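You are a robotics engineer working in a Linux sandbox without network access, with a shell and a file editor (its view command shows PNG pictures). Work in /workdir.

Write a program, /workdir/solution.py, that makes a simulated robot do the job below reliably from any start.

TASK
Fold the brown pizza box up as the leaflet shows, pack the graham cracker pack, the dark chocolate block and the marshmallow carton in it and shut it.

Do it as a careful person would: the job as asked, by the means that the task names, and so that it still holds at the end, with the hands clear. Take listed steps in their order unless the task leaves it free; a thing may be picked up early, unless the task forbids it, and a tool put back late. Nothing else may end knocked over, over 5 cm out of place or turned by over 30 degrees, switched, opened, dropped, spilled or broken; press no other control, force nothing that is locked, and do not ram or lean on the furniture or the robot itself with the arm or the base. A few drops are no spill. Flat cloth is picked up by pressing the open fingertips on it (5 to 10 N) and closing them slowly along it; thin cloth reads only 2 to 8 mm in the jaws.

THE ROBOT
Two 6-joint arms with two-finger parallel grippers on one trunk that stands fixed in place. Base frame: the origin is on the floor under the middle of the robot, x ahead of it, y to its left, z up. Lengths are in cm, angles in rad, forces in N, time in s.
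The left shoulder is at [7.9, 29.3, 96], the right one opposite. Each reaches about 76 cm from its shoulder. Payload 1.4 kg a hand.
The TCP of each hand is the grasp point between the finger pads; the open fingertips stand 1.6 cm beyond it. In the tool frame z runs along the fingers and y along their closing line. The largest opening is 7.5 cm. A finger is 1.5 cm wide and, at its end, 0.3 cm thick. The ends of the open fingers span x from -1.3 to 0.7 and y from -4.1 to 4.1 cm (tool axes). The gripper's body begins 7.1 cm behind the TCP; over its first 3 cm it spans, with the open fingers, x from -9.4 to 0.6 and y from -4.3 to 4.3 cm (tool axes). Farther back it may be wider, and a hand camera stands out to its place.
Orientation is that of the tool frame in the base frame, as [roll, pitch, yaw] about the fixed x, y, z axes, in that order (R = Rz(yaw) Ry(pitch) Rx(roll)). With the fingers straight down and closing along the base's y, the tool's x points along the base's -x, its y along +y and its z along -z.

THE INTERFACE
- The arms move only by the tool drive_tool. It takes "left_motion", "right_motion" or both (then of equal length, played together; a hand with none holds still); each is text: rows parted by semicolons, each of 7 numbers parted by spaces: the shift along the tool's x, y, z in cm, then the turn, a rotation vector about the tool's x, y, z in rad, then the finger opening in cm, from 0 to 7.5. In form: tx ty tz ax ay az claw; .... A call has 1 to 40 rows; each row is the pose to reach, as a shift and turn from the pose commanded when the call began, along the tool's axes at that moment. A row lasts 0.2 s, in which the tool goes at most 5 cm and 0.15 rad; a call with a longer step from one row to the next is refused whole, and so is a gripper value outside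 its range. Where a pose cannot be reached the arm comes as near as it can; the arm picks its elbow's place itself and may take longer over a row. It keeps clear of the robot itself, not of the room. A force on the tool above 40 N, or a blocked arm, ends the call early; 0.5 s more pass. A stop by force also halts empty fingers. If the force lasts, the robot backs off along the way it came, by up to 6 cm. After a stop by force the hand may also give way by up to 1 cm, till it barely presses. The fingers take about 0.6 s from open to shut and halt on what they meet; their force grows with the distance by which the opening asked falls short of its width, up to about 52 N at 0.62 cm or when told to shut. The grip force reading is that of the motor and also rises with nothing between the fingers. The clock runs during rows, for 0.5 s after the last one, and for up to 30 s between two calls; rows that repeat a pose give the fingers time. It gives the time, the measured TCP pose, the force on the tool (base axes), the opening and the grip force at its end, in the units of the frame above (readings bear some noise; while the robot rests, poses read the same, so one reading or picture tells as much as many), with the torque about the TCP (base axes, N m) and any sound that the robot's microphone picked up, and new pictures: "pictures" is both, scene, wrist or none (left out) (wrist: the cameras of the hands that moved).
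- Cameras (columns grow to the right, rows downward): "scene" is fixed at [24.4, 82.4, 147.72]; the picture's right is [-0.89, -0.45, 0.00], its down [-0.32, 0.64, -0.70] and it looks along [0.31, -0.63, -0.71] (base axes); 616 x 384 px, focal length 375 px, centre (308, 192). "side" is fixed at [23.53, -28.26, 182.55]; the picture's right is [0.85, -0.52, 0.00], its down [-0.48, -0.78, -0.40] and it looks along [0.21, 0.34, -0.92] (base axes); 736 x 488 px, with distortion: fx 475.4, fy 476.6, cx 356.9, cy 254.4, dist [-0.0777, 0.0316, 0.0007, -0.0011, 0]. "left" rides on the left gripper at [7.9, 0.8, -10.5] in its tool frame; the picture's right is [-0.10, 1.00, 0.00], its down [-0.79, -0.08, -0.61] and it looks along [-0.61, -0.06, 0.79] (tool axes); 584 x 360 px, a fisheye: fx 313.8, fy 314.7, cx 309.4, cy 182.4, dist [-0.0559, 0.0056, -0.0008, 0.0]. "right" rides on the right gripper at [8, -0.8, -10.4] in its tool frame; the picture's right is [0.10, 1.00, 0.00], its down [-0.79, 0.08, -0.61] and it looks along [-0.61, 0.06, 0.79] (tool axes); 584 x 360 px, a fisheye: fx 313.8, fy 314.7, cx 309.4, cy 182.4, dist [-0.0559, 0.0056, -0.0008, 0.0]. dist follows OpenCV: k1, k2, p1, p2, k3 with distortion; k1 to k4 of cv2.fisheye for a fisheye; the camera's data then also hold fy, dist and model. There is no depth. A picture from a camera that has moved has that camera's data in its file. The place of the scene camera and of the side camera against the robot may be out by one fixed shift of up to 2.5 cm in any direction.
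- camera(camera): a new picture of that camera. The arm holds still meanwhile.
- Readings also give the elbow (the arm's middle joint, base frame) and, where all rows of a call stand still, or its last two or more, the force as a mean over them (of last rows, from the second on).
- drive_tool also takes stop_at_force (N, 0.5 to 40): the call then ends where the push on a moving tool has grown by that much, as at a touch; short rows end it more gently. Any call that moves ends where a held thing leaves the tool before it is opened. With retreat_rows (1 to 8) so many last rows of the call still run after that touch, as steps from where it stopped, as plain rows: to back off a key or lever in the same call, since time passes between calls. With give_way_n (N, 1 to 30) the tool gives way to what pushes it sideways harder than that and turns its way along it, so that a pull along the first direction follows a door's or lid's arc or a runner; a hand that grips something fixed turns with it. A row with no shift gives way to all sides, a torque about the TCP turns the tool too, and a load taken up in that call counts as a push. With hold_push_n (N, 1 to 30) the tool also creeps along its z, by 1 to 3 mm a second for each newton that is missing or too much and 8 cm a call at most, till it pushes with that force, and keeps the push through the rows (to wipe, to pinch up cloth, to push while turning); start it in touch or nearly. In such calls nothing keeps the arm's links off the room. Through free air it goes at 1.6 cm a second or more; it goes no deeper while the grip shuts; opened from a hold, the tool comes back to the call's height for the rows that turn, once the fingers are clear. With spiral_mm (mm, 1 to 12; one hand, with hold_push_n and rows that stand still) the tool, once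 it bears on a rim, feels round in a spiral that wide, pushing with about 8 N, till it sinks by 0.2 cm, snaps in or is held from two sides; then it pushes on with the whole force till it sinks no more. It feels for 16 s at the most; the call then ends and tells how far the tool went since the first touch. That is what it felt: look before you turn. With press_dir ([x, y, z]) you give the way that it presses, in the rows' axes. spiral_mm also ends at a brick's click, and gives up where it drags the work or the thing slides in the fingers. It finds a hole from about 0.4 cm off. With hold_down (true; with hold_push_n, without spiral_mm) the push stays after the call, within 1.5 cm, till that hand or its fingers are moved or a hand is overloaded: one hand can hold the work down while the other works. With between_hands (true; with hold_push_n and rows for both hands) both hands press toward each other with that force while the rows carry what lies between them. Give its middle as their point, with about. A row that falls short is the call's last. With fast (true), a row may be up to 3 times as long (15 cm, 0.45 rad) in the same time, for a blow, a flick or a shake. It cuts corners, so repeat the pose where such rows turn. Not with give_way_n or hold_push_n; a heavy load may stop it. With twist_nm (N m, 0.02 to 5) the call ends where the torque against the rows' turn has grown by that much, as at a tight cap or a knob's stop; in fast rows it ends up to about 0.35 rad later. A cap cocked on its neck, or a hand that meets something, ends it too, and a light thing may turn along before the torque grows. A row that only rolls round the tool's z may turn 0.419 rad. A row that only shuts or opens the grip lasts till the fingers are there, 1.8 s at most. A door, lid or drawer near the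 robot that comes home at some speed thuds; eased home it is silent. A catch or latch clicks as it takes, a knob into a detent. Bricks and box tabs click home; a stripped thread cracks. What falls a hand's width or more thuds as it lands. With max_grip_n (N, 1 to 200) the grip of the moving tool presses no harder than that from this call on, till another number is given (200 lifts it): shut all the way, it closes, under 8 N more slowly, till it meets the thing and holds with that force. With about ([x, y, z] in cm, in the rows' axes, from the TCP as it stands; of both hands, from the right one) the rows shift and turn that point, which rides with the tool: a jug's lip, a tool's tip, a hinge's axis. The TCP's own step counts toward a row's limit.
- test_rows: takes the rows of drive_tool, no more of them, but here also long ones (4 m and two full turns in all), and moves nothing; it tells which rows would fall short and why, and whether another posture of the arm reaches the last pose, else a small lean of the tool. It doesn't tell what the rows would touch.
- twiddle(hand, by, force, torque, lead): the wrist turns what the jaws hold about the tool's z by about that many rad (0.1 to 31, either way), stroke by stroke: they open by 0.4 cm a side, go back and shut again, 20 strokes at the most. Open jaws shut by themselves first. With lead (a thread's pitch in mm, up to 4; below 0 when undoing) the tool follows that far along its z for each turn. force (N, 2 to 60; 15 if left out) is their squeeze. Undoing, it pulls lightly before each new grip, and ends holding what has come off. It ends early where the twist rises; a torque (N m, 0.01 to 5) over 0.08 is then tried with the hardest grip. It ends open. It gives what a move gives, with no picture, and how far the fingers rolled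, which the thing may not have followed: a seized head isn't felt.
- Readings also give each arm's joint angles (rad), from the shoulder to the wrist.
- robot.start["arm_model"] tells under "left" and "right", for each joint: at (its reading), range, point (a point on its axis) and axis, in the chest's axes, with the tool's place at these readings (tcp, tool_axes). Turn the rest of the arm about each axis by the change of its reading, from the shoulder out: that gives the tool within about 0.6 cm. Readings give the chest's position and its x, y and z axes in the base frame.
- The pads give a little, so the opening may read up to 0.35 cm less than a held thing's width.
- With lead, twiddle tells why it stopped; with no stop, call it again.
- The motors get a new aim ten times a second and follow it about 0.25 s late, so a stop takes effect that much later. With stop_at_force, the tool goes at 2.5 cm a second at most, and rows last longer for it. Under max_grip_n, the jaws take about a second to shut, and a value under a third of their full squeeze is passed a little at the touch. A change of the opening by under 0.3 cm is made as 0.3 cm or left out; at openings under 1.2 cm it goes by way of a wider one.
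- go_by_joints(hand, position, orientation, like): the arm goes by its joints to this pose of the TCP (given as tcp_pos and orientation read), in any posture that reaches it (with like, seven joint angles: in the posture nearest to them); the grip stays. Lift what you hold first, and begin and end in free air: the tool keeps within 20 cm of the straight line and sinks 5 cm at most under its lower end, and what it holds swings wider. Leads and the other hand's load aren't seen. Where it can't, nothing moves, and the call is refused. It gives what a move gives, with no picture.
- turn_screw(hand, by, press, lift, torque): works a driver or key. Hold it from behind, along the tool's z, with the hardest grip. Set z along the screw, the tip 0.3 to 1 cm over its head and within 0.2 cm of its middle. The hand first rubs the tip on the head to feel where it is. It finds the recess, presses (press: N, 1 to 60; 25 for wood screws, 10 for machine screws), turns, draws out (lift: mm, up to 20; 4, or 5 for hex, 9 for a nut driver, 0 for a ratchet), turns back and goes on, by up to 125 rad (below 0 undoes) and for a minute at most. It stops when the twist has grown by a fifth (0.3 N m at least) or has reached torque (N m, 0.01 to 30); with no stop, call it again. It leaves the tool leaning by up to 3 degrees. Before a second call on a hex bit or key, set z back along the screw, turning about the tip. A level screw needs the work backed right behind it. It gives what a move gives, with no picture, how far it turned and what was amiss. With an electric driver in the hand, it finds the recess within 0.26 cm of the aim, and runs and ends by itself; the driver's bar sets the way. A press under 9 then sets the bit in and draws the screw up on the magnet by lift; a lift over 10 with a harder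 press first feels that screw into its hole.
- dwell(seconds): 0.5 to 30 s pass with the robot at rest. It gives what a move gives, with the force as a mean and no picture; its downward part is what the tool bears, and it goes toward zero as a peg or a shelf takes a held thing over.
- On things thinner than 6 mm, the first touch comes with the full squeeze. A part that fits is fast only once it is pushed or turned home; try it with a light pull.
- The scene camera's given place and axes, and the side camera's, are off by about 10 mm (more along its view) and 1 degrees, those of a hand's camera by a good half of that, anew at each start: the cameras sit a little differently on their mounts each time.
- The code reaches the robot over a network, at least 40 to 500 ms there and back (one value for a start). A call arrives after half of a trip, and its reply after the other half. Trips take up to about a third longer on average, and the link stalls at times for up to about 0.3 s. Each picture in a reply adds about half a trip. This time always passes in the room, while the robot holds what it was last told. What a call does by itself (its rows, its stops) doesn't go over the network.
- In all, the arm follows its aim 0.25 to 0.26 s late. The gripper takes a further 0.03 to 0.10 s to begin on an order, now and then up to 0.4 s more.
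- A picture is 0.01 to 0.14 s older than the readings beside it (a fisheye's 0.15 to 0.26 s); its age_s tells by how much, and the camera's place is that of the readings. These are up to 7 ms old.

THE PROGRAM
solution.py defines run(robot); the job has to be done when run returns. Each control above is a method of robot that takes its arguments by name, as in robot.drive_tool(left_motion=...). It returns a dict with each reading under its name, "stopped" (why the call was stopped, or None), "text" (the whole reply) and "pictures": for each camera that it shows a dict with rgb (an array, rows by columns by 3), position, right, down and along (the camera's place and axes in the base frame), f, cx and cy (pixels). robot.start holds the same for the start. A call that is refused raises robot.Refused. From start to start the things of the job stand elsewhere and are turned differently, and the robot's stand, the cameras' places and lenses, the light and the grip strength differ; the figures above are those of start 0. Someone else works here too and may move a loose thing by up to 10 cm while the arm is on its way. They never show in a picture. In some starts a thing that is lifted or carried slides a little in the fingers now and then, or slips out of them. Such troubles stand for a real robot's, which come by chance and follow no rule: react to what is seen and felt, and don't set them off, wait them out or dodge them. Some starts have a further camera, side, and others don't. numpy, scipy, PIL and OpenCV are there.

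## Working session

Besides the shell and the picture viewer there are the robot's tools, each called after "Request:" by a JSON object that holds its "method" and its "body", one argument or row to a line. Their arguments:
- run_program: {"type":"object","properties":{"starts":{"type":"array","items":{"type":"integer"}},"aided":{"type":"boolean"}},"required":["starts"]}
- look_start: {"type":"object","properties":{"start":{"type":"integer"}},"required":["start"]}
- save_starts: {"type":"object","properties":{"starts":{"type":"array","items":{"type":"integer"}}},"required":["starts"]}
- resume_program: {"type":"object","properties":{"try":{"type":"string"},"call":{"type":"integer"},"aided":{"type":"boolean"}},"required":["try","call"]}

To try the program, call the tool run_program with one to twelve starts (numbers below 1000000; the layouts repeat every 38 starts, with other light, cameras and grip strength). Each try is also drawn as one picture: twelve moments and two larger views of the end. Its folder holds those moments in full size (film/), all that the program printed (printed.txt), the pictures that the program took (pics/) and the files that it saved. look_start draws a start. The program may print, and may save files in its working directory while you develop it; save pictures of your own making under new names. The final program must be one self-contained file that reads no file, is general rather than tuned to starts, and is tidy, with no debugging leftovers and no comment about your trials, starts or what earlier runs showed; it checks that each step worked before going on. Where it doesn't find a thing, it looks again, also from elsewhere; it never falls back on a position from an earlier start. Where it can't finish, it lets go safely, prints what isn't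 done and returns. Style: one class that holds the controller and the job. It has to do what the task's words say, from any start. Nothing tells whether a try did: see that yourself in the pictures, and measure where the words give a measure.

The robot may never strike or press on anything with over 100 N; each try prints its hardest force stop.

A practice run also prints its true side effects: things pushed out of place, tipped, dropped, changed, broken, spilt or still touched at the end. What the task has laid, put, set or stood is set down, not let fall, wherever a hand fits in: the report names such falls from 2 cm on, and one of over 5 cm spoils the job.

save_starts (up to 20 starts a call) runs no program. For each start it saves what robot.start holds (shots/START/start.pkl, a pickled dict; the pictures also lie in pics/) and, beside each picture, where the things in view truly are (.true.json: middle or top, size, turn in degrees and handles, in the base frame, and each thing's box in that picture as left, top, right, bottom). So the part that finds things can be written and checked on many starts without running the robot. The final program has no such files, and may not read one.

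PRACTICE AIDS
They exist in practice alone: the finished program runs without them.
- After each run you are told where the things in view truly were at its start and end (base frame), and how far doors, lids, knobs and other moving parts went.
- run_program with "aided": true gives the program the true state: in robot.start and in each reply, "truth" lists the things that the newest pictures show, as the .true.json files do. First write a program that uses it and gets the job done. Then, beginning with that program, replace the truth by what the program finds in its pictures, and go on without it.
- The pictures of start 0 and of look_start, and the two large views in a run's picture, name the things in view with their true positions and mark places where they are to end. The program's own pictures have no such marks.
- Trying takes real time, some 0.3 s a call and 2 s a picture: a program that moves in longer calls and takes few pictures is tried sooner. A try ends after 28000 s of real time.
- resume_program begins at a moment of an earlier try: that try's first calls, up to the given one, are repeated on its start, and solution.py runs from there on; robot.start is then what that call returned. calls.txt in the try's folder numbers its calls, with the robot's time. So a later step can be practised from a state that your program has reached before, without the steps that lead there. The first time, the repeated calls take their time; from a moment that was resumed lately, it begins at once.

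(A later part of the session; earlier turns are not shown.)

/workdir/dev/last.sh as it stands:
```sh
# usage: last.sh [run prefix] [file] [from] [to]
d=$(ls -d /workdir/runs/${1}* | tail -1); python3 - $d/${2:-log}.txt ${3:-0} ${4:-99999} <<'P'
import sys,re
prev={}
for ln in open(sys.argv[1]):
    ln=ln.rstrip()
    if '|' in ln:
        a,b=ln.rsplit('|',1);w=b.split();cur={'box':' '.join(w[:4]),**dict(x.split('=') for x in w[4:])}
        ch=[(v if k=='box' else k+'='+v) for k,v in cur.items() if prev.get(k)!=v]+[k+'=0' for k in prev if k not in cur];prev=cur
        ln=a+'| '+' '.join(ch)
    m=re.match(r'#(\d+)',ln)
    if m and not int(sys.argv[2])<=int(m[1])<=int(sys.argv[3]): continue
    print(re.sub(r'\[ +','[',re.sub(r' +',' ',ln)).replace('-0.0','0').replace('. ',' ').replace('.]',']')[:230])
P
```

Request:
{"method": "run_program", "body": {
  "starts": [0,1],
  "aided": true
}}

```text
start 0: the program ran to its end; ended at 492 s after 216 calls; force stops 0; side effects: none; picture: runs/073_start0/film.png
truly, at the start (base frame, cm): brown pizza box middle [53.1, 22.7, 74.1], turned 26.0 degrees; graham cracker pack middle [43.5, -20.8, 75.1], turned 113.0 degrees; brown pizza box inside top [53.0, 22.9, 74.3], turned 26.0 degrees; dark chocolate block middle [57.6, -28.4, 74.8], turned 78.0 degrees; marshmallow carton middle [62.4, -11.9, 75.3], turned -113.0 degrees; brown pizza box left side middle [42.8, 17.8, 74.1], turned to -0.0 degrees (shut 90.0, open 0.0); brown pizza box left back ear middle [37.7, 28.3, 74.1], turned to 0.0 degrees (shut 90.0, open 0.0); brown pizza box left front ear middle [48.0, 7.2, 74.1], turned to -0.0 degrees (shut 90.0, open 0.0); brown pizza box back wall middle [47.9, 33.5, 74.1], turned to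 -0.0 degrees (shut 90.0, open 0.0); brown pizza box front wall middle [58.3, 12.0, 74.1], turned to -0.0 degrees (shut 90.0, open 0.0); brown pizza box left lid wing middle [33.5, 39.5, 74.1], turned to 0.0 degrees (shut 90.0, open 0.0); brown pizza box wall top middle [59.7, 9.2, 74.1], turned to -0.0 degrees (shut 90.0, open 0.0); brown pizza box inner wall middle [61.0, 6.5, 74.1], turned to -0.0 degrees (shut 90.0, open 0.0); brown pizza box lid middle [42.9, 43.7, 74.1], turned to 0.0 degrees (shut 90.0, open 0.0); brown pizza box right side middle [63.4, 27.7, 74.1], turned to -0.0 degrees (shut 90.0, open 0.0); brown pizza box right back ear middle [58.2, 38.3, 74.1], turned to 0.0 degrees (shut 90.0, open 0.0)
truly, at the end (base frame, cm): brown pizza box middle [41.0, 11.0, 74.2], turned 2.0 degrees; graham cracker pack middle [43.5, -20.8, 75.1], turned 113.0 degrees; brown pizza box inside top [41.0, 11.2, 74.3], turned 2.0 degrees; dark chocolate block middle [57.6, -28.4, 74.8], turned 78.0 degrees; marshmallow carton middle [62.4, -11.9, 75.3], turned -113.0 degrees; brown pizza box left lid wing middle [29.9, 34.3, 74.2], turned to 0.0 degrees (shut 90.0, open 0.0); brown pizza box left back ear middle [30.8, 22.5, 76.7], turned to 0.0 degrees (shut 90.0, open 0.0); brown pizza box lid middle [40.2, 34.3, 74.1], turned to 0.0 degrees (shut 90.0, open 0.0); brown pizza box lid flap middle [39.9, 45.3, 74.2], turned to 0.0 degrees (shut 90.0, open 0.0); brown pizza box back wall middle [40.6, 22.9, 74.1], turned to -0.0 degrees (shut 90.0, open 0.0); brown pizza box left side middle [31.2, 10.7, 76.7], turned to 65.7 degrees (shut 90.0, open 0.0)
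truly, parts that move: brown pizza box left side turns from 90 (shut) to 0 (open) degrees: -0 at the start, -0 to 111.9 on the way, 65.7 at the end; brown pizza box left back ear turns from 90 (shut) to 0 (open) degrees: 0 at the start, 0 to 0 on the way, 0 at the end; brown pizza box left front ear turns from 90 (shut) to 0 (open) degrees: -0 at the start, -1.4 to 6.8 on the way, 1 at the end; brown pizza box back wall turns from 90 (shut) to 0 (open) degrees: -0 at the start, -1.6 to 0.1 on the way, -0 at the end; brown pizza box front wall turns from 90 (shut) to 0 (open) degrees: -0 at the start, -0 to 1.3 on the way, 0 at the end; brown pizza box left lid wing turns from 90 (shut) to 0 (open) degrees: 0 at the start, 0 to 0 on the way, 0 at the end; brown pizza box wall top turns from 90 (shut) to 0 (open) degrees: -0 at the start, -0 to -0 on the way, 0 at the end; brown pizza box inner wall turns from 90 (shut) to 0 (open) degrees: -0 at the start, -0 to -0 on the way, 0 at the end
Starting this step afresh, as the left arm stopped: stopped in row 8 (left hand): the arm was blocked (hand on something outside); the commanded pose is now the measured one.
Starting this step afresh, as the left arm stopped: stopped in row 8 (left hand): the arm was blocked (hand on something outside); the commanded pose is now the measured one.
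Giving up, as the box does not look as it should. Not done: raising the far side, creasing the near side, creasing the far side, loosening the inner wall, folding the near front ear, folding the far front ear, locking the front wall, folding the near back ear, folding the far back ear, raising the back wall, folding the near wing, folding the far wing, folding the lid flap, setting the box to be packed, packing the dark chocolate block, packing the marshmallow carton, packing the graham cracker pack, shutting the lid.

start 1: the program ran to its end; ended at 260 s after 130 calls; force stops 0; side effects: none; picture: runs/073_start1/film.png
truly, at the start (base frame, cm): brown pizza box middle [33.6, 8.8, 74.1], turned 9.0 degrees; graham cracker pack middle [25.8, -23.7, 75.1], turned -106.0 degrees; brown pizza box inside top [33.6, 8.9, 74.3], turned 9.0 degrees; dark chocolate block middle [37.5, -26.8, 74.8], turned -130.0 degrees; marshmallow carton middle [52.0, -22.6, 75.3], turned 39.0 degrees; brown pizza box left side middle [22.3, 7.1, 74.1], turned to -0.0 degrees (shut 90.0, open 0.0); brown pizza box left front ear middle [24.1, -4.6, 74.1], turned to -0.0 degrees (shut 90.0, open 0.0); brown pizza box front wall middle [35.4, -3.0, 74.1], turned to -0.0 degrees (shut 90.0, open 0.0); brown pizza box wall top middle [35.8, -6.1, 74.1], turned to -0.0 degrees (shut 90.0, open 0.0); brown pizza box inner wall middle [36.3, -9.1, 74.1], turned to -0.0 degrees (shut 90.0, open 0.0); brown pizza box left back ear middle [20.6, 18.7, 74.1], turned to 0.0 degrees (shut 90.0, open 0.0); brown pizza box back wall middle [31.8, 20.6, 74.1], turned to -0.0 degrees (shut 90.0, open 0.0); brown pizza box right side middle [44.9, 10.5, 74.1], turned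 to -0.0 degrees (shut 90.0, open 0.0); brown pizza box right front ear middle [46.6, -1.1, 74.1], turned to -0.0 degrees (shut 90.0, open 0.0); brown pizza box right back ear middle [43.1, 22.1, 74.1], turned to 0.0 degrees (shut 90.0, open 0.0); brown pizza box left lid wing middle [19.8, 30.6, 74.1], turned to 0.0 degrees (shut 90.0, open 0.0)
truly, at the end (base frame, cm): brown pizza box middle [33.6, 8.8, 74.1], turned 9.0 degrees; graham cracker pack middle [25.8, -23.7, 75.1], turned -106.0 degrees; brown pizza box inside top [33.6, 8.9, 74.3], turned 9.0 degrees; dark chocolate block middle [37.5, -26.8, 74.8], turned -130.0 degrees; marshmallow carton middle [52.0, -22.6, 75.3], turned 39.0 degrees; brown pizza box lid flap middle [28.4, 42.7, 74.1], turned to 0.0 degrees (shut 90.0, open 0.0); brown pizza box lid middle [30.1, 31.8, 74.1], turned to 0.0 degrees (shut 90.0, open 0.0); brown pizza box left lid wing middle [19.8, 30.6, 74.1], turned to 0.0 degrees (shut 90.0, open 0.0); brown pizza box right lid wing middle [40.3, 33.7, 74.1], turned to 0.0 degrees (shut 90.0, open 0.0); brown pizza box back wall middle [31.8, 20.6, 74.1], turned to -0.0 degrees (shut 90.0, open 0.0); brown pizza box left back ear middle [20.6, 18.7, 74.1], turned to 0.0 degrees (shut 90.0, open 0.0); brown pizza box right back ear middle [43.1, 22.1, 74.1], turned to 0.0 degrees (shut 90.0, open 0.0); brown pizza box inner wall middle [36.3, -9.1, 74.1], turned to -0.0 degrees (shut 90.0, open 0.0)
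truly, parts that move: brown pizza box left side turns from 90 (shut) to 0 (open) degrees: -0 at the start, -0 to -0 on the way, -0 at the end; brown pizza box left front ear turns from 90 (shut) to 0 (open) degrees: -0 at the start, -0 to -0 on the way, -0 at the end; brown pizza box front wall turns from 90 (shut) to 0 (open) degrees: -0 at the start, -0 to -0 on the way, -0 at the end; brown pizza box wall top turns from 90 (shut) to 0 (open) degrees: -0 at the start, -0 to -0 on the way, -0 at the end; brown pizza box inner wall turns from 90 (shut) to 0 (open) degrees: -0 at the start, -0 to -0 on the way, -0 at the end; brown pizza box left back ear turns from 90 (shut) to 0 (open) degrees: 0 at the start, 0 to 0 on the way, 0 at the end; brown pizza box back wall turns from 90 (shut) to 0 (open) degrees: -0 at the start, -0 to -0 on the way, -0 at the end; brown pizza box right side turns from 90 (shut) to 0 (open) degrees: -0 at the start, -0 to -0 on the way, -0 at the end
Starting this step afresh, as the left arm stopped: out of reach.
Starting this step afresh, as the left arm stopped: out of reach.
Starting this step afresh, as the left arm stopped: out of reach.
Starting this step afresh, as the left arm stopped: out of reach.
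Starting this step afresh, as the left arm stopped: out of reach.
Giving up, as the near side does not stay folded. Not done: raising the near side, raising the far side, creasing the near side, creasing the far side, loosening the inner wall, folding the near front ear, folding the far front ear, locking the front wall, folding the near back ear, folding the far back ear, raising the back wall, folding the near wing, folding the far wing, folding the lid flap, setting the box to be packed, packing the dark chocolate block, packing the marshmallow carton, packing the graham cracker pack, shutting the lid.
```

```bash
cd /workdir; bash dev/last.sh 073_start0; bash dev/last.sh 073_start1; cat src/e_fold.py
```

```text
#42 survey e[0.6 0.5 0.1] z74.37 [185, 83, 91, 114, 127, 165, 189, 142] [195, 133, 101, 151, 131, 108, 181, 99, 238, 237, 125, 139, 40, 48, 51, 52, 41, 41] | 53.1 22.7 y26 t0
#42 start_flap ns c0 l t=82/80
#59 seen e[0.7 0.5 0] | 53.0 22.7 y26 t0 ns=12
#59 slide b [42 11 0] left t=122/131
#73 seen e[0.6 0.5 -0.1] [188, 190, 188, 190, -55, 189, 41, 44, 52, 51, 43, 40] | 46.4 14.8 y24 t0
#73 slide b [42 11 0] left t=158/168
#87 seen e[0.7 0.4 0.5] [178, -73, 178, -73, 189, 150, 42, 45, 52, 52, 42, 37] | 44.4 12.5 y21 t0
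#87 raise_flap ns c8 r t=190/200
#117 seen e[0.4 0.4 0.5] | 45.1 12.8 y21 t0 ns=66 nfe=1 ffe=1 fw=1
#117 start_flap fs c2 l t=272/310
#123 >> stops so far: 1
#123 >> stopped in row 8 (left hand): the arm was blocked (hand on something outside); the commanded pose is now the measured one
#123 TROUBLE the left arm stopped: stopped in row 8 (left hand): the arm was blocked (hand on something outside); the commanded pose is now the measured one ['start_flap:1139', 'press:1156', 'drive:47'] | 44.4 12.7 y22 t0 fw=0
#124 >> stops so far: 1
#125 >> stops so far: 1
#125 >> stopped in row 1 (left hand): the force on the tool changed by as much as was asked; the commanded pose now lies on the row's line, as far along as the tool got
#126 >> stops so far: 1
#127 >> stops so far: 1
#128 >> stops so far: 1
#129 >> stops so far: 1
#132 >> stops so far: 1
#134 >> stops so far: 1
#135 >> stops so far: 1
#136 seen e[0.5 0.4 0.8] | 43.8 12.4 y21 t0 ns=65
#136 start_flap fs c1 l t=310/344
#137 >> stops so far: 1
#138 >> stops so far: 1
#140 >> stops so far: 1
#141 >> stops so far: 1
#142 >> stops so far: 2
#142 >> stopped in row 8 (left hand): the arm was blocked (hand on something outside); the commanded pose is now the measured one
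#142 TROUBLE the left arm stopped: stopped in row 8 (left hand): the arm was blocked (hand on something outside); the commanded pose is now the measured one ['start_flap:1139', 'press:1156', 'drive:47'] | 43.1 12.4 y22 t0
#143 >> stops so far: 2
#144 >> stops so far: 2
#144 >> stopped in row 2 (left hand): the force on the tool changed by as much as was asked; the commanded pose now lies on the row's line, as far along as the tool got
#145 >> stops so far: 2
#146 >> stops so far: 2
#147 >> stops so far: 2
#148 >> stops so far: 2
#151 >> stops so far: 2
#153 >> stops so far: 2
#154 >> stops so far: 2
#155 seen e[0.6 0.4 0.6] | 43.0 12.3 y22 t0
#155 start_flap fs c1 l t=349/379
#156 >> stops so far: 2
#157 >> stops so far: 2
#159 >> stops so far: 2
#160 >> stops so far: 2
#161 >> stops so far: 2
#162 >> stops so far: 2
#163 >> stops so far: 2
#164 >> stops so far: 2
#165 >> stops so far: 2
#166 >> stops so far: 2
#169 >> stops so far: 2
#171 >> stops so far: 2
#172 >> stops so far: 2
#173 seen e[0.5 0.5 0.4] | 42.9 12.3 y22 t0 fs=13
#173 slide b [40 11 0] left t=396/431
#174 >> stops so far: 2
#175 >> stops so far: 2
#177 >> stops so far: 2
#178 >> stops so far: 2
#179 >> stops so far: 2
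#180 >> stops so far: 2
#181 >> stops so far: 2
#182 >> stops so far: 2
#183 >> stops so far: 2
#186 >> stops so far: 2
#188 >> stops so far: 2
#189 >> stops so far: 2
#191 >> stops so far: 2
#194 >> stops so far: 2
#196 >> stops so far: 2
#197 >> stops so far: 2
#199 >> stops so far: 2
#200 >> stops so far: 2
#202 >> stops so far: 2
#205 >> stops so far: 2
#207 >> stops so far: 2
#208 >> stops so far: 2
#210 >> stops so far: 2
#211 >> stops so far: 2
#213 >> stops so far: 2
#215 seen e[-0.7 0.7 -0.1] ns+22 fs+4 dcb[1.6 -0.5]0 mc[1.4 -0.2]-0 gcp[1.5 -0.5]0 [-146, -146, -146, -147, -51, -133, -146, -146, -147, -145, -147, -145, 226, -146, -146, 257, 157, -146, -145, -147, -145, -147, -145, 52, -141, -1
#216 >> stops so far: 2
#216 END t=492/513 2 | 
#42 survey e[-0.2 -0.2 -0.2] z74.37 [185, 188, 116, 184, 123, 163, 143, 100] [185, 112, 188, 101, 153, 96, 97, 92, 242, 240, -32, 159, 41, 47, 51, 52, 44, 31] | 33.6 8.8 y9 t0
#42 start_flap ns c1 l t=83/82
#46 >> left hand out of reach, approached as far as the arm can: row 2 (row 2: the arm would meet the robot's body; short by 0.7 cm and 0.017 rad)
#46 TROUBLE the left arm stopped: out of reach ['start_flap:1138', 'press:1156', 'drive:47'] | 
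#49 >> left hand out of reach, approached as far as the arm can: row 1 (row 1: the arm would meet the robot's body; short by 0.4 cm and 0.0 rad)
#58 seen e[-0.2 -0.2 -0.2] | 
#58 start_flap ns c1 l t=110/108
#63 >> left hand out of reach, approached as far as the arm can: row 3 (row 3: the arm would meet the robot's body; short by 0.8 cm and 0.017 rad)
#63 TROUBLE the left arm stopped: out of reach ['start_flap:1138', 'press:1156', 'drive:47'] | 
#75 seen e[-0.2 -0.2 -0.3] | 
#75 start_flap ns c1 l t=145/141
#80 >> left hand out of reach, approached as far as the arm can: row 2 (row 2: the arm would meet the robot's body; short by 0.3 cm and 0.017 rad)
#80 TROUBLE the left arm stopped: out of reach ['start_flap:1138', 'press:1156', 'drive:47'] | 
#92 seen e[-0.2 -0.2 -0.2] | 
#92 start_flap ns c1 l t=181/175
#97 >> left hand out of reach, approached as far as the arm can: row 2 (row 2: the arm would meet the robot's body; short by 0.4 cm and 0.017 rad)
#97 TROUBLE the left arm stopped: out of reach ['start_flap:1138', 'press:1156', 'drive:47'] | 
#109 seen e[-0.2 -0.3 -0.2] | 
#109 start_flap ns c1 l t=217/205
#114 >> left hand out of reach, approached as far as the arm can: row 2 (row 2: the arm would meet the robot's body; short by 0.4 cm and 0.017 rad)
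#114 TROUBLE the left arm stopped: out of reach ['start_flap:1138', 'press:1156', 'drive:47'] | 
#117 >> left hand out of reach, approached as far as the arm can: row 1 (row 1: the arm would meet the robot's body; short by 0.4 cm and 0.0 rad)
#126 seen e[-0.1 -0.3 -0.3] | 
#130 END t=260/239 1 | 

    # ------------------------------------------------------------ folding

    def holds(self, hand, spots, states):
        """Ways to press a flat panel down at one of these spots."""
        spot, lean, toward, camera = grid(range(len(spots)), (12, 25, 35, 45, 52), range(0, 360, 20), range(0, 360, 30))
        spots = np.array(spots, float)[spot.astype(int)]
        tips = np.c_[spots[:, :2], np.full(len(spots), CARD)]
        R = leaning(lean, toward, camera)
        path = np.stack([tips + 8 * Z, tips + 4 * Z, tips], 1)
        return tips, R, self.postures(hand, path, R, 0, spots[:, 2] + (lean / 45) ** 2 + self.off_table(tips), states, force=np.outer([0, 0, -27], Z))

    def hold_down(self, hand, tip, R, force=27):
        """Presses the shut fingertips on a flat panel and leaves them there."""
        tip = tip + lowest(R) * Z
        self.park(OTHER[hand])
        self.hover(hand, tip + 8 * Z, R, 0)
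        self.move(hand, [tip + Z, tip - .4 * Z], R, 0, speed=2)
        tip[:2] = self.tip(hand)[0][:2]
        self.move(hand, [tip] * 2, R, 0, np.outer([.2, 1], -force * Z), speed=1.5)
        self.busy.add(hand)

    def plan_start(self, name):
        """Chooses the hand and posture for squeezing a flat flap off the table; gives the cost and the choice."""
        out = PANELS[name][1]
        span, most, places = SQUEEZES[name]
        place, skew, pitch, finger = grid(places, range(-20, 21, 10), range(-15, 36, 5), (1, -1))
        R = np.stack([straddling(out, skew, roll, pitch, finger) for roll in (2.5, 2.5, 2 - most)], 1)
        pivot = hinge_of(name, place) + (width_of(name) - span) * out + CARD / 2 * Z
        path = np.stack([pivot + 7 * Z, pivot, pivot], 1)
        cost = poor_catch(R[:, 0], out) + (pitch / 20) ** 2 + (skew / 12) ** 2 + ((place - places[0]) / 8) ** 2
        cost += self.off_table(pivot + span * out)
        options = []
        for hand in HANDS:
            numbers, costs, _ = self.postures(hand, path, R, span + .8, cost, force=np.outer([0, -28, -28], Z), at=pad(span, -finger)[:, None], best=2)
            options += [(cost, hand, pivot[i], skew[i], pitch[i], finger[i]) for i, cost in zip(numbers[:1], costs)]
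        return self.cheapest(options)

    def start_flap(self, name, hand, pivot, skew, pitch, finger):
        """One finger presses beside the crease, the other squeezes the flap's edge, and the hand rolls it up."""
        out = PANELS[name][1]
        span, most, _ = SQUEEZES[name]
        wide = span + .8
        R = straddling(out, skew, 2.4, pitch, finger)
        inner = pad(wide, -finger)
        pivot = pivot + lowest(R, wide, -finger) * Z
        self.park(OTHER[hand])
        self.hover(hand, pivot + 7 * Z, R, wide, inner)
        self.move(hand, [pivot + Z, pivot - .3 * Z], R, wide, at=inner, speed=2)
        pivot[:2] = self.tip(hand, inner)[0][:2]
        self.press(hand, pivot, [R] * 2, wide, wide, finger, np.outer([-5, -25], Z), [-1, -5])
        self.press(hand, pivot, [R] * 4, 0, span, finger, -27 * Z, -5, max_grip_n=13)
        gap = self.readings[hand + '_finger_gap'] + .2
        pivot[:2] = self.tip(hand, pad(gap, -finger))[0][:2]
        rolls = np.array([0, 0, 0, 0, .07, .2, .45, .75, 1, .85, .7]) * most
        axes = rotation(np.outer(np.radians(rolls), np.cross(out, Z))) @ R
        forces, lifts = -28 * Z - np.outer(np.minimum(rolls / 4, 5), out), [-4, -3, -2, -1, 0, 1.5, 2.5, 3, 3, 2, .5]
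        for part in (slice(9), slice(9, None)):
            self.press(hand, pivot, axes[part], 0, gap, finger, forces[part], lifts[part])
        self.press(hand, pivot, axes[[-1] * 3], wide, wide, finger, np.outer([-25, -20, 0], Z), 0, max_grip_n=200)
        self.move(hand, [pivot + Z, pivot + 7 * Z], axes[-1], wide, at=inner)

    def press(self, hand, pivot, R, order, gap, finger, force, lift, **options):
        """Presses with one fingertip, at the pivot, while the other, the outer one, lifts."""
        inner, outer = pad(gap, -finger), pad(gap, finger)
        q = self.joints_for(hand, pivot, np.array(R), inner)
        lifting = self.yielding(hand, q, np.outer(lift, Z), outer)
        lead = self.yielding(hand, q, force, inner)
        self.drive(hand, np.clip(q + lead * self.bearable(hand, q, lead + lifting)[:, None] + lifting, LOW, HIGH), order, .8, **options)

    @staticmethod
    def gripping(name, angles, pitch, finger):
        """Fingertip places and axes (second axis) of hands (first axis) that pinch a flap of the flat blank at these angles."""
        out, radius = PANELS[name][1], width_of(name) - 2.2
        swings = rotation(np.outer(np.radians(angles) - np.pi / 2, np.cross(out, Z)))
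        return hinge_of(name) + radius * swings[..., 2], swings @ straddling(out, 0, 0, pitch, finger)[..., None, :, :]

    def bendings(self, hand, name, finger):
        """The best way to bend a flap over in the fingers: its cost, the pitch, the finger and the angle reached."""
        pitch, ways = np.arange(-45., 46, 5), []
        for top, penalty in ((141, 0), (130, 2.5), (115, 5)):
            tips, R = self.gripping(name, [80, 105, top], pitch, finger)
            numbers, costs, _ = self.postures(hand, tips, R, CARD, (pitch / 45) ** 2, touching=PANELS, best=2)
            ways += [(cost + penalty, pitch[i], finger, top) for i, cost in zip(numbers[:1], costs)]
        return self.cheapest(ways)

    def plan_raise(self, name):
        """Chooses the hands and postures for raising a flap that has been started; gives the cost and the choice."""
        out, width, hinge = PANELS[name][1], width_of(name), hinge_of(name)
        tips = hinge + np.array([(width + 1.2, 8), (width + 1.2, 0), (.8 * width, 2.3), (.6, width - 2.2)]) @ [out, Z]
        forces = np.outer([0, -5, -6, -6], out)
        skew, roll, pitch = grid(range(-20, 21, 10), (-5, 3, 12, 20), range(-20, 46, 5))
        options = []
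        for hand in HANDS:
            places, axes, holding = self.holds(OTHER[hand], LIFT_HOLDS[name], [{**self.folds, name: 80}])
            for finger in (1, -1):
                bend = self.bendings(hand, name, finger)
                if bend[0] > HOPELESS:
                    continue
                R = straddling(out, skew, roll, pitch, finger)
                cost = bend[0] + poor_catch(R, out) + (pitch / 30) ** 2 + (skew / 20) ** 2 + ((roll - 14) / 12) ** 2
                path = np.stack([R, R, R, np.broadcast_to(straddling(out, 0, 10, bend[1], finger), R.shape)], 1)
                total, i, j = self.best_pair(self.postures(hand, tips, path, LIFT_GAP, cost, touching=[name], force=forces, at=pad(LIFT_GAP, finger)), holding)
                if i is not None:
                    options.append((total, hand, R[i], bend[1:], places[j], axes[j]))
        return self.cheapest(options)

    def raise_flap(self, name, hand, R, bend, spot, axes):
        """Lifts a started flap by its edge while the other hand holds its parent down, pinches it and bends it over."""
        out, width, hinge = PANELS[name][1], width_of(name), hinge_of(name)
        finger, first = bend[1], self.folds[name]
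        (grip,), (gripping,) = self.gripping(name, [80], *bend[:2])
        at = pad(LIFT_GAP, finger)
        angles = np.r_[first, np.arange(first + 9, 66, 12), 74]
        frames = rotation(np.outer(np.radians(angles), np.cross(out, Z))) @ np.array([out, np.cross(Z, out), Z]).T
        turned = R @ rotation(np.outer(np.interp(angles, [30, 74], [0, 1]), rotvec(R.T @ gripping)))
        bites = np.interp(angles, [first, first + 55], [min(1.7, width * np.sin(np.radians(first)) + .2), 1.7])
        tips = [just_touching(name, {**self.folds, name: angle}, hinge + width * frame[:, 0] + (lowest(A, LIFT_GAP, finger) * (1 - angle / 90) - bite) * Z,
                              A, LIFT_GAP, out, finger) for angle, frame, A, bite in zip(angles, frames, turned, bites)]
        self.hold_down(OTHER[hand], spot, axes)
        self.hover(hand, tips[0] + 1.2 * out + 8 * Z, R, LIFT_GAP, at)
        self.move(hand, tips[0] + 1.2 * out + Z, R, LIFT_GAP, at=at)
        self.move(hand, [tips[0] + 1.2 * out, tips[0], tips[0]], R, LIFT_GAP, [0 * Z, -1 * out, Z - 4 * out], at, .8)
        forces = apply(frames, np.c_[np.interp(angles, [25, 80], [-4.5, -1]), 0 * angles, np.interp(angles, [10, 50], [3, 4.5])])
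        force = self.shove(hand, tips[1:], turned[1:], LIFT_GAP, at, forces[1:], frames[1:], [(3 * (angle > 40), 2, 3.5) for angle in angles[1:]])
        gaps = np.array([3.4, 1.8, .4, .4])
        self.move(hand, [tips[-1], grip, grip, grip], gripping, gaps * (gaps > 1), np.outer([1, .8, .4, 0], force), pad(gaps, finger), 1, max_grip_n=45)
        self.assume(name, 80)
        self.withdraw(OTHER[hand])
        self.busy.add(hand)
        self.park(OTHER[hand])
        self.bend(hand, name, *bend)

    def bend(self, hand, name, pitch, finger, top):
        """Bends a pinched flap far over, holds it there for the crease to set, and eases it back."""
        angles = np.r_[np.linspace(88, top, 6), np.linspace(top, 86, 6)[1:]]
        tips, R = self.gripping(name, angles, pitch, finger)
        self.move(hand, tips[:6], R[:6], 0, speed=1.2)
        self.call('dwell', seconds=20)
        self.move(hand, tips[6:], R[6:], 0, speed=.8)
        self.leave_wall(hand, tips[-1], R[-1])

    @staticmethod
    def swings(name, angles):
        """For a flap at these angles: the way to its free edge, along its crease and out of its inner face, as columns."""
        out = PANELS[name][1]
        return rotation(np.outer(np.radians(angles), np.cross(out, Z))) @ np.array([out, np.cross(Z, out), Z]).T

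    def plan_crease(self, name):
        """Chooses the hands and postures for pressing a raised side over; gives the cost and the choice."""
        out = PANELS[name][1]
        frames = self.swings(name, [85, 85, 125, 165])
        place, tilt, pitch, finger = grid((0, -3, 3), (8, 16, 24), range(-30, 41, 5), (1, -1))
        R = straddling(out, 0, -tilt, pitch, finger)
        hinges = hinge_of(name, place)
        tips = hinges[:, None] + (width_of(name) - 1.3) * frames[..., 0] + np.outer([6, 0, 0, 0], Z)
        cost = (pitch / 35) ** 2 + ((tilt - 18) / 12) ** 2 + (place / 5) ** 2
        options = []
        for hand in HANDS:
            places, axes, holding = self.holds(OTHER[hand], CREASE_HOLDS, [self.folds, {**self.folds, name: 165}])
            total, i, j = self.best_pair(self.postures(hand, tips, R, HOOK_GAP, cost, touching=[name], force=frames[..., 2] * np.c_[[0, 0, 6, 9]], at=pad(HOOK_GAP, finger)[:, None]), holding)
            if i is not None:
                options.append((total, hand, hinges[i], R[i], finger[i], places[j], axes[j]))
        return self.cheapest(options)

    def crease(self, name, hand, hinge, R, finger, spot, axes):
        """Presses a raised flap nearly flat with the outer fingertip, the inner one hooked over its edge, so that it stays upright."""
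        first, at = self.folds[name], pad(HOOK_GAP, finger)
        angles = np.r_[first - 8, np.linspace(first + 12, 165, 6)]
        frames = self.swings(name, angles)
        tips = np.array([just_touching(name, {**self.folds, name: angle}, hinge + (width_of(name) - 1.2) * frame[:, 0], R, HOOK_GAP, -frame[:, 2], finger)
                         for angle, frame in zip(angles, frames)])
        forces = frames[..., 2] * (.5 / (width_of(name) - 1.3) * np.clip(angles - first, 0, .45 * angles))[:, None]
        self.hold_down(OTHER[hand], spot, axes)
        self.hover(hand, tips[0] + 6 * Z, R, 3.5, at=pad(3.5, finger))
        self.move(hand, [tips[0]] * 2, R, [3.5, HOOK_GAP], at=pad(np.array([3.5, HOOK_GAP]), finger), speed=2)
        self.shove(hand, tips[1:], R, HOOK_GAP, at, forces[1:], frames[1:], [(2, 2, 3)] * 6)
        self.call('dwell', seconds=10)
        self.move(hand, tips[-2:0:-1], R, HOOK_GAP, forces[-2:0:-1] * np.c_[[.7, .6, .4, .2, 0]], at, .7)
        self.move(hand, [tips[1], tips[1] + 6 * Z], R, 3, at=pad(3, finger))
        self.withdraw(OTHER[hand])

    def wall_grips(self, hand, wall, places, states=(None,)):
        """Ways to take a raised side by its faces, at one of these places along it."""
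        _, out, crease, _ = PANELS[wall]
        place, pitch, finger = grid(range(len(places)), range(-40, 46, 5), (1, -1))
        R = straddling(out, 0, 2, pitch, finger)
        tips = (crease + .1) * out + np.array(places)[place.astype(int), None] * Y + 3 * Z
        return tips, R, self.postures(hand, np.stack([tips + 7 * Z, tips], 1), R, 3.5, (pitch / 45) ** 2 + .3 * place + self.off_table(tips), states, [wall], -12 * Z)

    def take_wall(self, hand, wall, tip, R, press=10):
        """Pinches a raised side and presses it onto the table."""
        out = PANELS[wall][1]
        self.park(OTHER[hand])
        self.hover(hand, tip + .4 * out + 7 * Z, R, 4.5)
        self.move(hand, tip + .4 * out, R, 4.5)
        self.move(hand, [tip] * 4, R, 0, max_grip_n=40)
        self.busy.add(hand)
        self.assume(wall, 88, 3)
        self.move(hand, self.tip(hand)[0], R, 0, -press * Z)

    def leave_wall(self, hand, tip, R):
        self.move(hand, [tip] * 3, R, [.8, 2, 4.5], speed=.4)
        self.move(hand, tip + 7 * Z, R, 4.5)
        self.busy.discard(hand)
```

```bash
cd /workdir; sed -i 's/|taken|/|taken|stops so far|/' dev/aid.py; sed -i "s/^    ln=ln.rstrip()/    ln=ln.rstrip()\n    if 'stops so far' in ln: continue/" dev/last.sh; bash dev/last.sh 073_start0 moves 42 215 | grep -v '>>' | cut -c1-150; cat src/d_see.py | sed -n 1,353p | grep -n "def " 
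```

```text
#42 survey e[0.6 0.5 0.1] z74.37 [185, 83, 91, 114, 127, 165, 189, 142] [195, 133, 101, 151, 131, 108, 181, 99, 238, 237, 125, 139, 40, 48, 51, 52, 41
#42 start_flap ns c0 l t=82/80
#44 l glance 102 [0 -0 0] e[0.6 0.4 0.1]
#45 l start_flap [-7.5 0 0.1] at [-7.4 -0.1 0.4] F -4 0 3 g7.5 | 
#46 l start_flap at [-11.3 0.1 0.2] F -1 0 30 g7.5 | 
#47 l start_flap at [-10.9 0.1 0.3] F 0 -1 31 g6.5 | 53.0 22.7 y26 t0
#48 l start_flap at [-10.8 0 2.3] F -6 -2 27 g6.2 | ns=32
#49 l start_flap at [-10.9 0 1.8] F -4 -3 30 g6.3 | ns=23
#50 l start_flap at [-11.2 0.1 1.7] F -3 0 0 g7.5 | ns=12
#51 l start_flap [-7.5 0.1 7.4] at [-8 0.1 7.1] F 6 -1 -1 g7.5 | 
#59 seen e[0.7 0.5 0] | 
#59 slide b [42 11 0] left t=122/131
#62 l glance 121 [-0.1 -0 -0.1] e[0.6 0.4 -0.1]
#63 l slide [0 4 0.3] at [0.2 4.1 0.6] F 5 -1 10 g7.0 | 
#64 l slide [-14.1 -2.2 0.3] at [-12.7 -2.4 0.5] F 7 1 10 g7.0 | 46.4 14.9 y24 t0
#65 l slide [-14.1 -2.2 7.3] at [-14.1 -2.2 7.1] F -1 0 -2 g7.0 | 46.4 14.8 y24 t0
#73 seen e[0.6 0.5 -0.1] [188, 190, 188, 190, -55, 189, 41, 44, 52, 51, 43, 40] | 
#73 slide b [42 11 0] left t=158/168
#76 l glance 107 [-0.1 -0.1 -0.1] e[0.5 0.4 -0.2]
#77 l slide [0 4 0.3] at [0.2 3.9 0.5] F 0 -1 12 g7.0 | 
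#78 l slide [-4.7 1.8 0.3] at [-3.9 1.8 0.5] F 0 5 12 g7.0 | 44.5 12.6 y21 t0
#79 l slide [-4.7 1.8 7.3] at [-4.9 1.9 7 ] F 0 0 -2 g7.0 | 44.4 12.5 y21 t0
#87 seen e[0.7 0.4 0.5] [178, -73, 178, -73, 189, 150, 42, 45, 52, 52, 42, 37] | 
#87 raise_flap ns c8 r t=190/200
#90 l glance 112 [-0.1 -0 0.2] e[0.6 0.4 0.7]
#91 l hold_down [3 0 -0] at [2.9 0 0.3] F -5 2 1 g0.0 | 
#92 l hold_down [2.9 0 0.4] at [3.1 -0 1 ] F -3 1 28 g0.0 | 
#94 r glance 76 [0 0.1 -0 ] e[0.6 0.6 0.7]
#95 r raise_flap [-15.3 0 1.1] at [-15.3 0.1 1.4] F 0 -1 1 g5.0 | 
#96 r raise_flap [-14.1 0 0.1] at [-14 0.1 0.3] F -4 -2 0 g5.0 | 
#97 r shove [-13.9 0 0.8] at [-14 -0 0.7] F -5 -3 -1 g5.1 | 44.5 12.5 y21 t0 ns=17
#98 r shove [-13.4 0 1.8] at [-13.7 0.1 1.5] F -7 -2 -2 g5.1 | ns=26
#99 r shove [-12.7 0 2.6] at [-13.3 0.2 2.5] F -6 -1 -2 g5.1 | ns=35
#100 r shove [-11.7 0 3.3] at [-11.3 0.2 4.5] F -7 -3 2 g5.1 | ns=63
#101 r shove [-10 0 3.8] at [-9 0.2 4.7] F -5 -2 4 g5.0 | ns=86
#102 r raise_flap [-9.2 0 3.4] at [-9.4 0.2 4.1] F 0 -1 4 g0.2 | ns=80 nfe=-1
#103 l withdraw [3 -0.2 9 ] at [2.8 -0.2 8.8] F -11 3 -1 g0.0 | 44.8 12.7 y21 t0 ns=79
#105 r bend [-7.3 0 3.1] at [-6.5 0.2 4.1] F -5 -3 3 g0.2 | 44.9 12.9 y21 t0 ns=112
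#107 r bend [-8.9 0 3.4] at [-8.4 0.4 4.4] F 2 1 2 g0.2 | 45.0 12.8 y21 t1 ns=85 ffe=1 fw=1 bw=-1
#108 r leave_wall [-8.9 0 3.4] at [-8.5 0.2 4.2] F 0 0 3 g4.5 | ns=86 nfe=7 bw=-2
#109 r leave_wall [-8.9 0 10.4] at [-9.1 -0 10.1] F 0 1 -2 g4.5 | 45.1 12.8 y21 t0 ns=66 nfe=1 bw=0
#117 seen e[0.4 0.4 0.5] | 
#117 start_flap fs c2 l t=272/310
#120 l glance 73 [0.3 -0 -0.1] e[0.7 0.4 0.4]
#121 l start_flap [7.5 4 0.1] at [7.5 4 0.5] F 0 0 0 g7.5 | 
#122 l start_flap at [11 4.3 0.4] F -3 0 31 g7.5 | 
#123 l start_flap at [10.3 4.4 0.2] F 8 -1 4 g6.0 | 44.4 12.7 y22 t0 fw=0
#123 TROUBLE the left arm stopped: stopped in row 8 (left hand): the arm was blocked (hand on something outside); the commanded pose is now the measur
#125 l release [11 4.3 0.8] at [11 4.4 0.5] F 3 0 2 g3.4 | 43.8 12.4 y21 t0 ns=65
#126 l release at [10.6 4.3 0.4] F -3 1 0 g7.1 | 
#127 l withdraw [10.6 7.3 8.3] at [10.4 7.1 7.8] F 2 0 0 g7.1 | 
#136 seen e[0.5 0.4 0.8] | 
#136 start_flap fs c1 l t=310/344
#139 l glance 70 [0 0 -0.1] e[0.5 0.5 0.7]
#140 l start_flap [7.5 4 0.1] at [7.6 3.9 0.4] F 9 -2 -2 g7.5 | 
#141 l start_flap at [11.1 4.1 0.6] F 0 -2 32 g7.5 | 
#142 l start_flap at [10.2 4.3 0.4] F 9 -2 3 g6.2 | 43.1 12.4 y22 t0
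#142 TROUBLE the left arm stopped: stopped in row 8 (left hand): the arm was blocked (hand on something outside); the commanded pose is now the measur
#144 l release [10.9 4.3 0.8] at [11.1 4.3 0.4] F -12 4 1 g2.9 | 42.7 12.1 y22 t0
#145 l release at [11.2 4.3 0.4] F 2 -1 1 g6.9 | 43.0 12.3 y22 t0
#146 l withdraw [11.2 4.3 8.4] at [10.7 4.5 7.7] F -4 1 -2 g6.9 | 
#155 seen e[0.6 0.4 0.6] | 
#155 start_flap fs c1 l t=349/379
#158 l glance 67 [0.1 -0.1 -0.1] e[0.7 0.4 0.4]
#159 l start_flap [7.5 4 0.1] at [7.6 4.1 0.4] F 0 0 1 g7.5 | 
#160 l start_flap at [11 4.4 0.4] F -2 0 31 g7.5 | 
#161 l start_flap at [10.8 4.5 0.4] F 1 0 33 g6.4 | 43.3 12.4 y22 t0
#162 l start_flap at [11.1 4.2 2.2] F 5 1 18 g5.8 | fs=32
#163 l start_flap at [11.4 4.3 1.7] F 7 0 20 g5.4 | 43.1 12.3 y22 t0 fs=21
#164 l start_flap at [11.7 4.2 1.6] F -2 1 1 g7.5 | 42.9 12.3 y22 t0 fs=13
#165 l start_flap [7.5 4.5 7.4] at [7.5 4.7 7.4] F 1 0 -2 g7.5 | 
#173 seen e[0.5 0.5 0.4] | 
#173 slide b [40 11 0] left t=396/431
#176 l glance 109 [0.1 -0.1 0.2] e[0.6 0.4 0.6]
#177 l take_wall [-9.2 0 3 ] at [-9.3 -0.2 3.3] F 0 0 2 g4.5 | 
#178 l take_wall [-8.8 0 3 ] at [-8.4 -0.2 3.4] F -5 4 1 g0.2 | 43.3 12.4 y22 t0 ns=87 fs=12
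#179 l take_wall [-8.4 -0.2 3.4] at [-8.3 -0.3 3.4] F 2 -3 0 g0.2 | 43.4 12.3 y22 t0
#180 l slide [-11.9 3 3.1] at [-11.3 2.7 3.4] F -2 4 1 g0.2 | 40.4 11.0 y1 t0 ns=86 ffe=0
#181 l leave_wall [-8.8 0 3 ] at [-8.7 0 3 ] F 1 0 1 g4.5 | 41.0 11.0 y2 t0 ns=66
#182 l leave_wall [-8.8 0 10 ] at [-8.8 0 9.7] F 0 1 -1 g4.5 | 
#215 seen e[-0.7 0.7 -0.1] ns+22 fs+4 dcb[1.6 -0.5]0 mc[1.4 -0.2]-0 gcp[1.5 -0.5]0 [-146, -146, -146, -147, -51, -133, -146, -146, -147, -145, -147, -
4:    def value(self, name):
7:    def assume(self, name, value=None, doubt=0.):
15:    def estimates(self):
18:    def plates(self, thing):
29:    def picture(self, camera):
33:    def overview(self):
38:    def develop(self, camera, picture):
48:    def camera_pose(self, picture):
57:    def project(self, picture, points):
61:    def over_table(self, picture, points):
66:    def silhouette(self, picture, thing):
82:    def slopes(self, function, slots):
91:    def correct(self, before, slots, slopes, misses, noise, scale):
104:    def fit(self, picture, thing, shake=1):
120:            def outward():
137:    def fit_fingers(self, hand, pictures):
142:        def corners():
152:    def search(self, thing, pictures, poses, step):
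171:    def coverage(self, pictures):
182:    def align(self, pictures, names):
198:    def find(self, thing, pictures, near=None):
214:    def confirm(self, thing, pictures):
219:    def find_table(self, pictures):
231:    def viewpoints(self, hand, target, distances=(26, 42), count=500):
240:    def view_from(self, hand, ranked):
249:    def lookouts(self, hand, names):
258:        def worth(q):
267:    def seek(self, thing, pictures):
279:    def tour(self, hand):
290:    def calibrate(self, hand, pictures):
300:    def survey(self):
319:    def measure(self, pictures, guesses):
330:    def observe(self, guesses=({},)):
```

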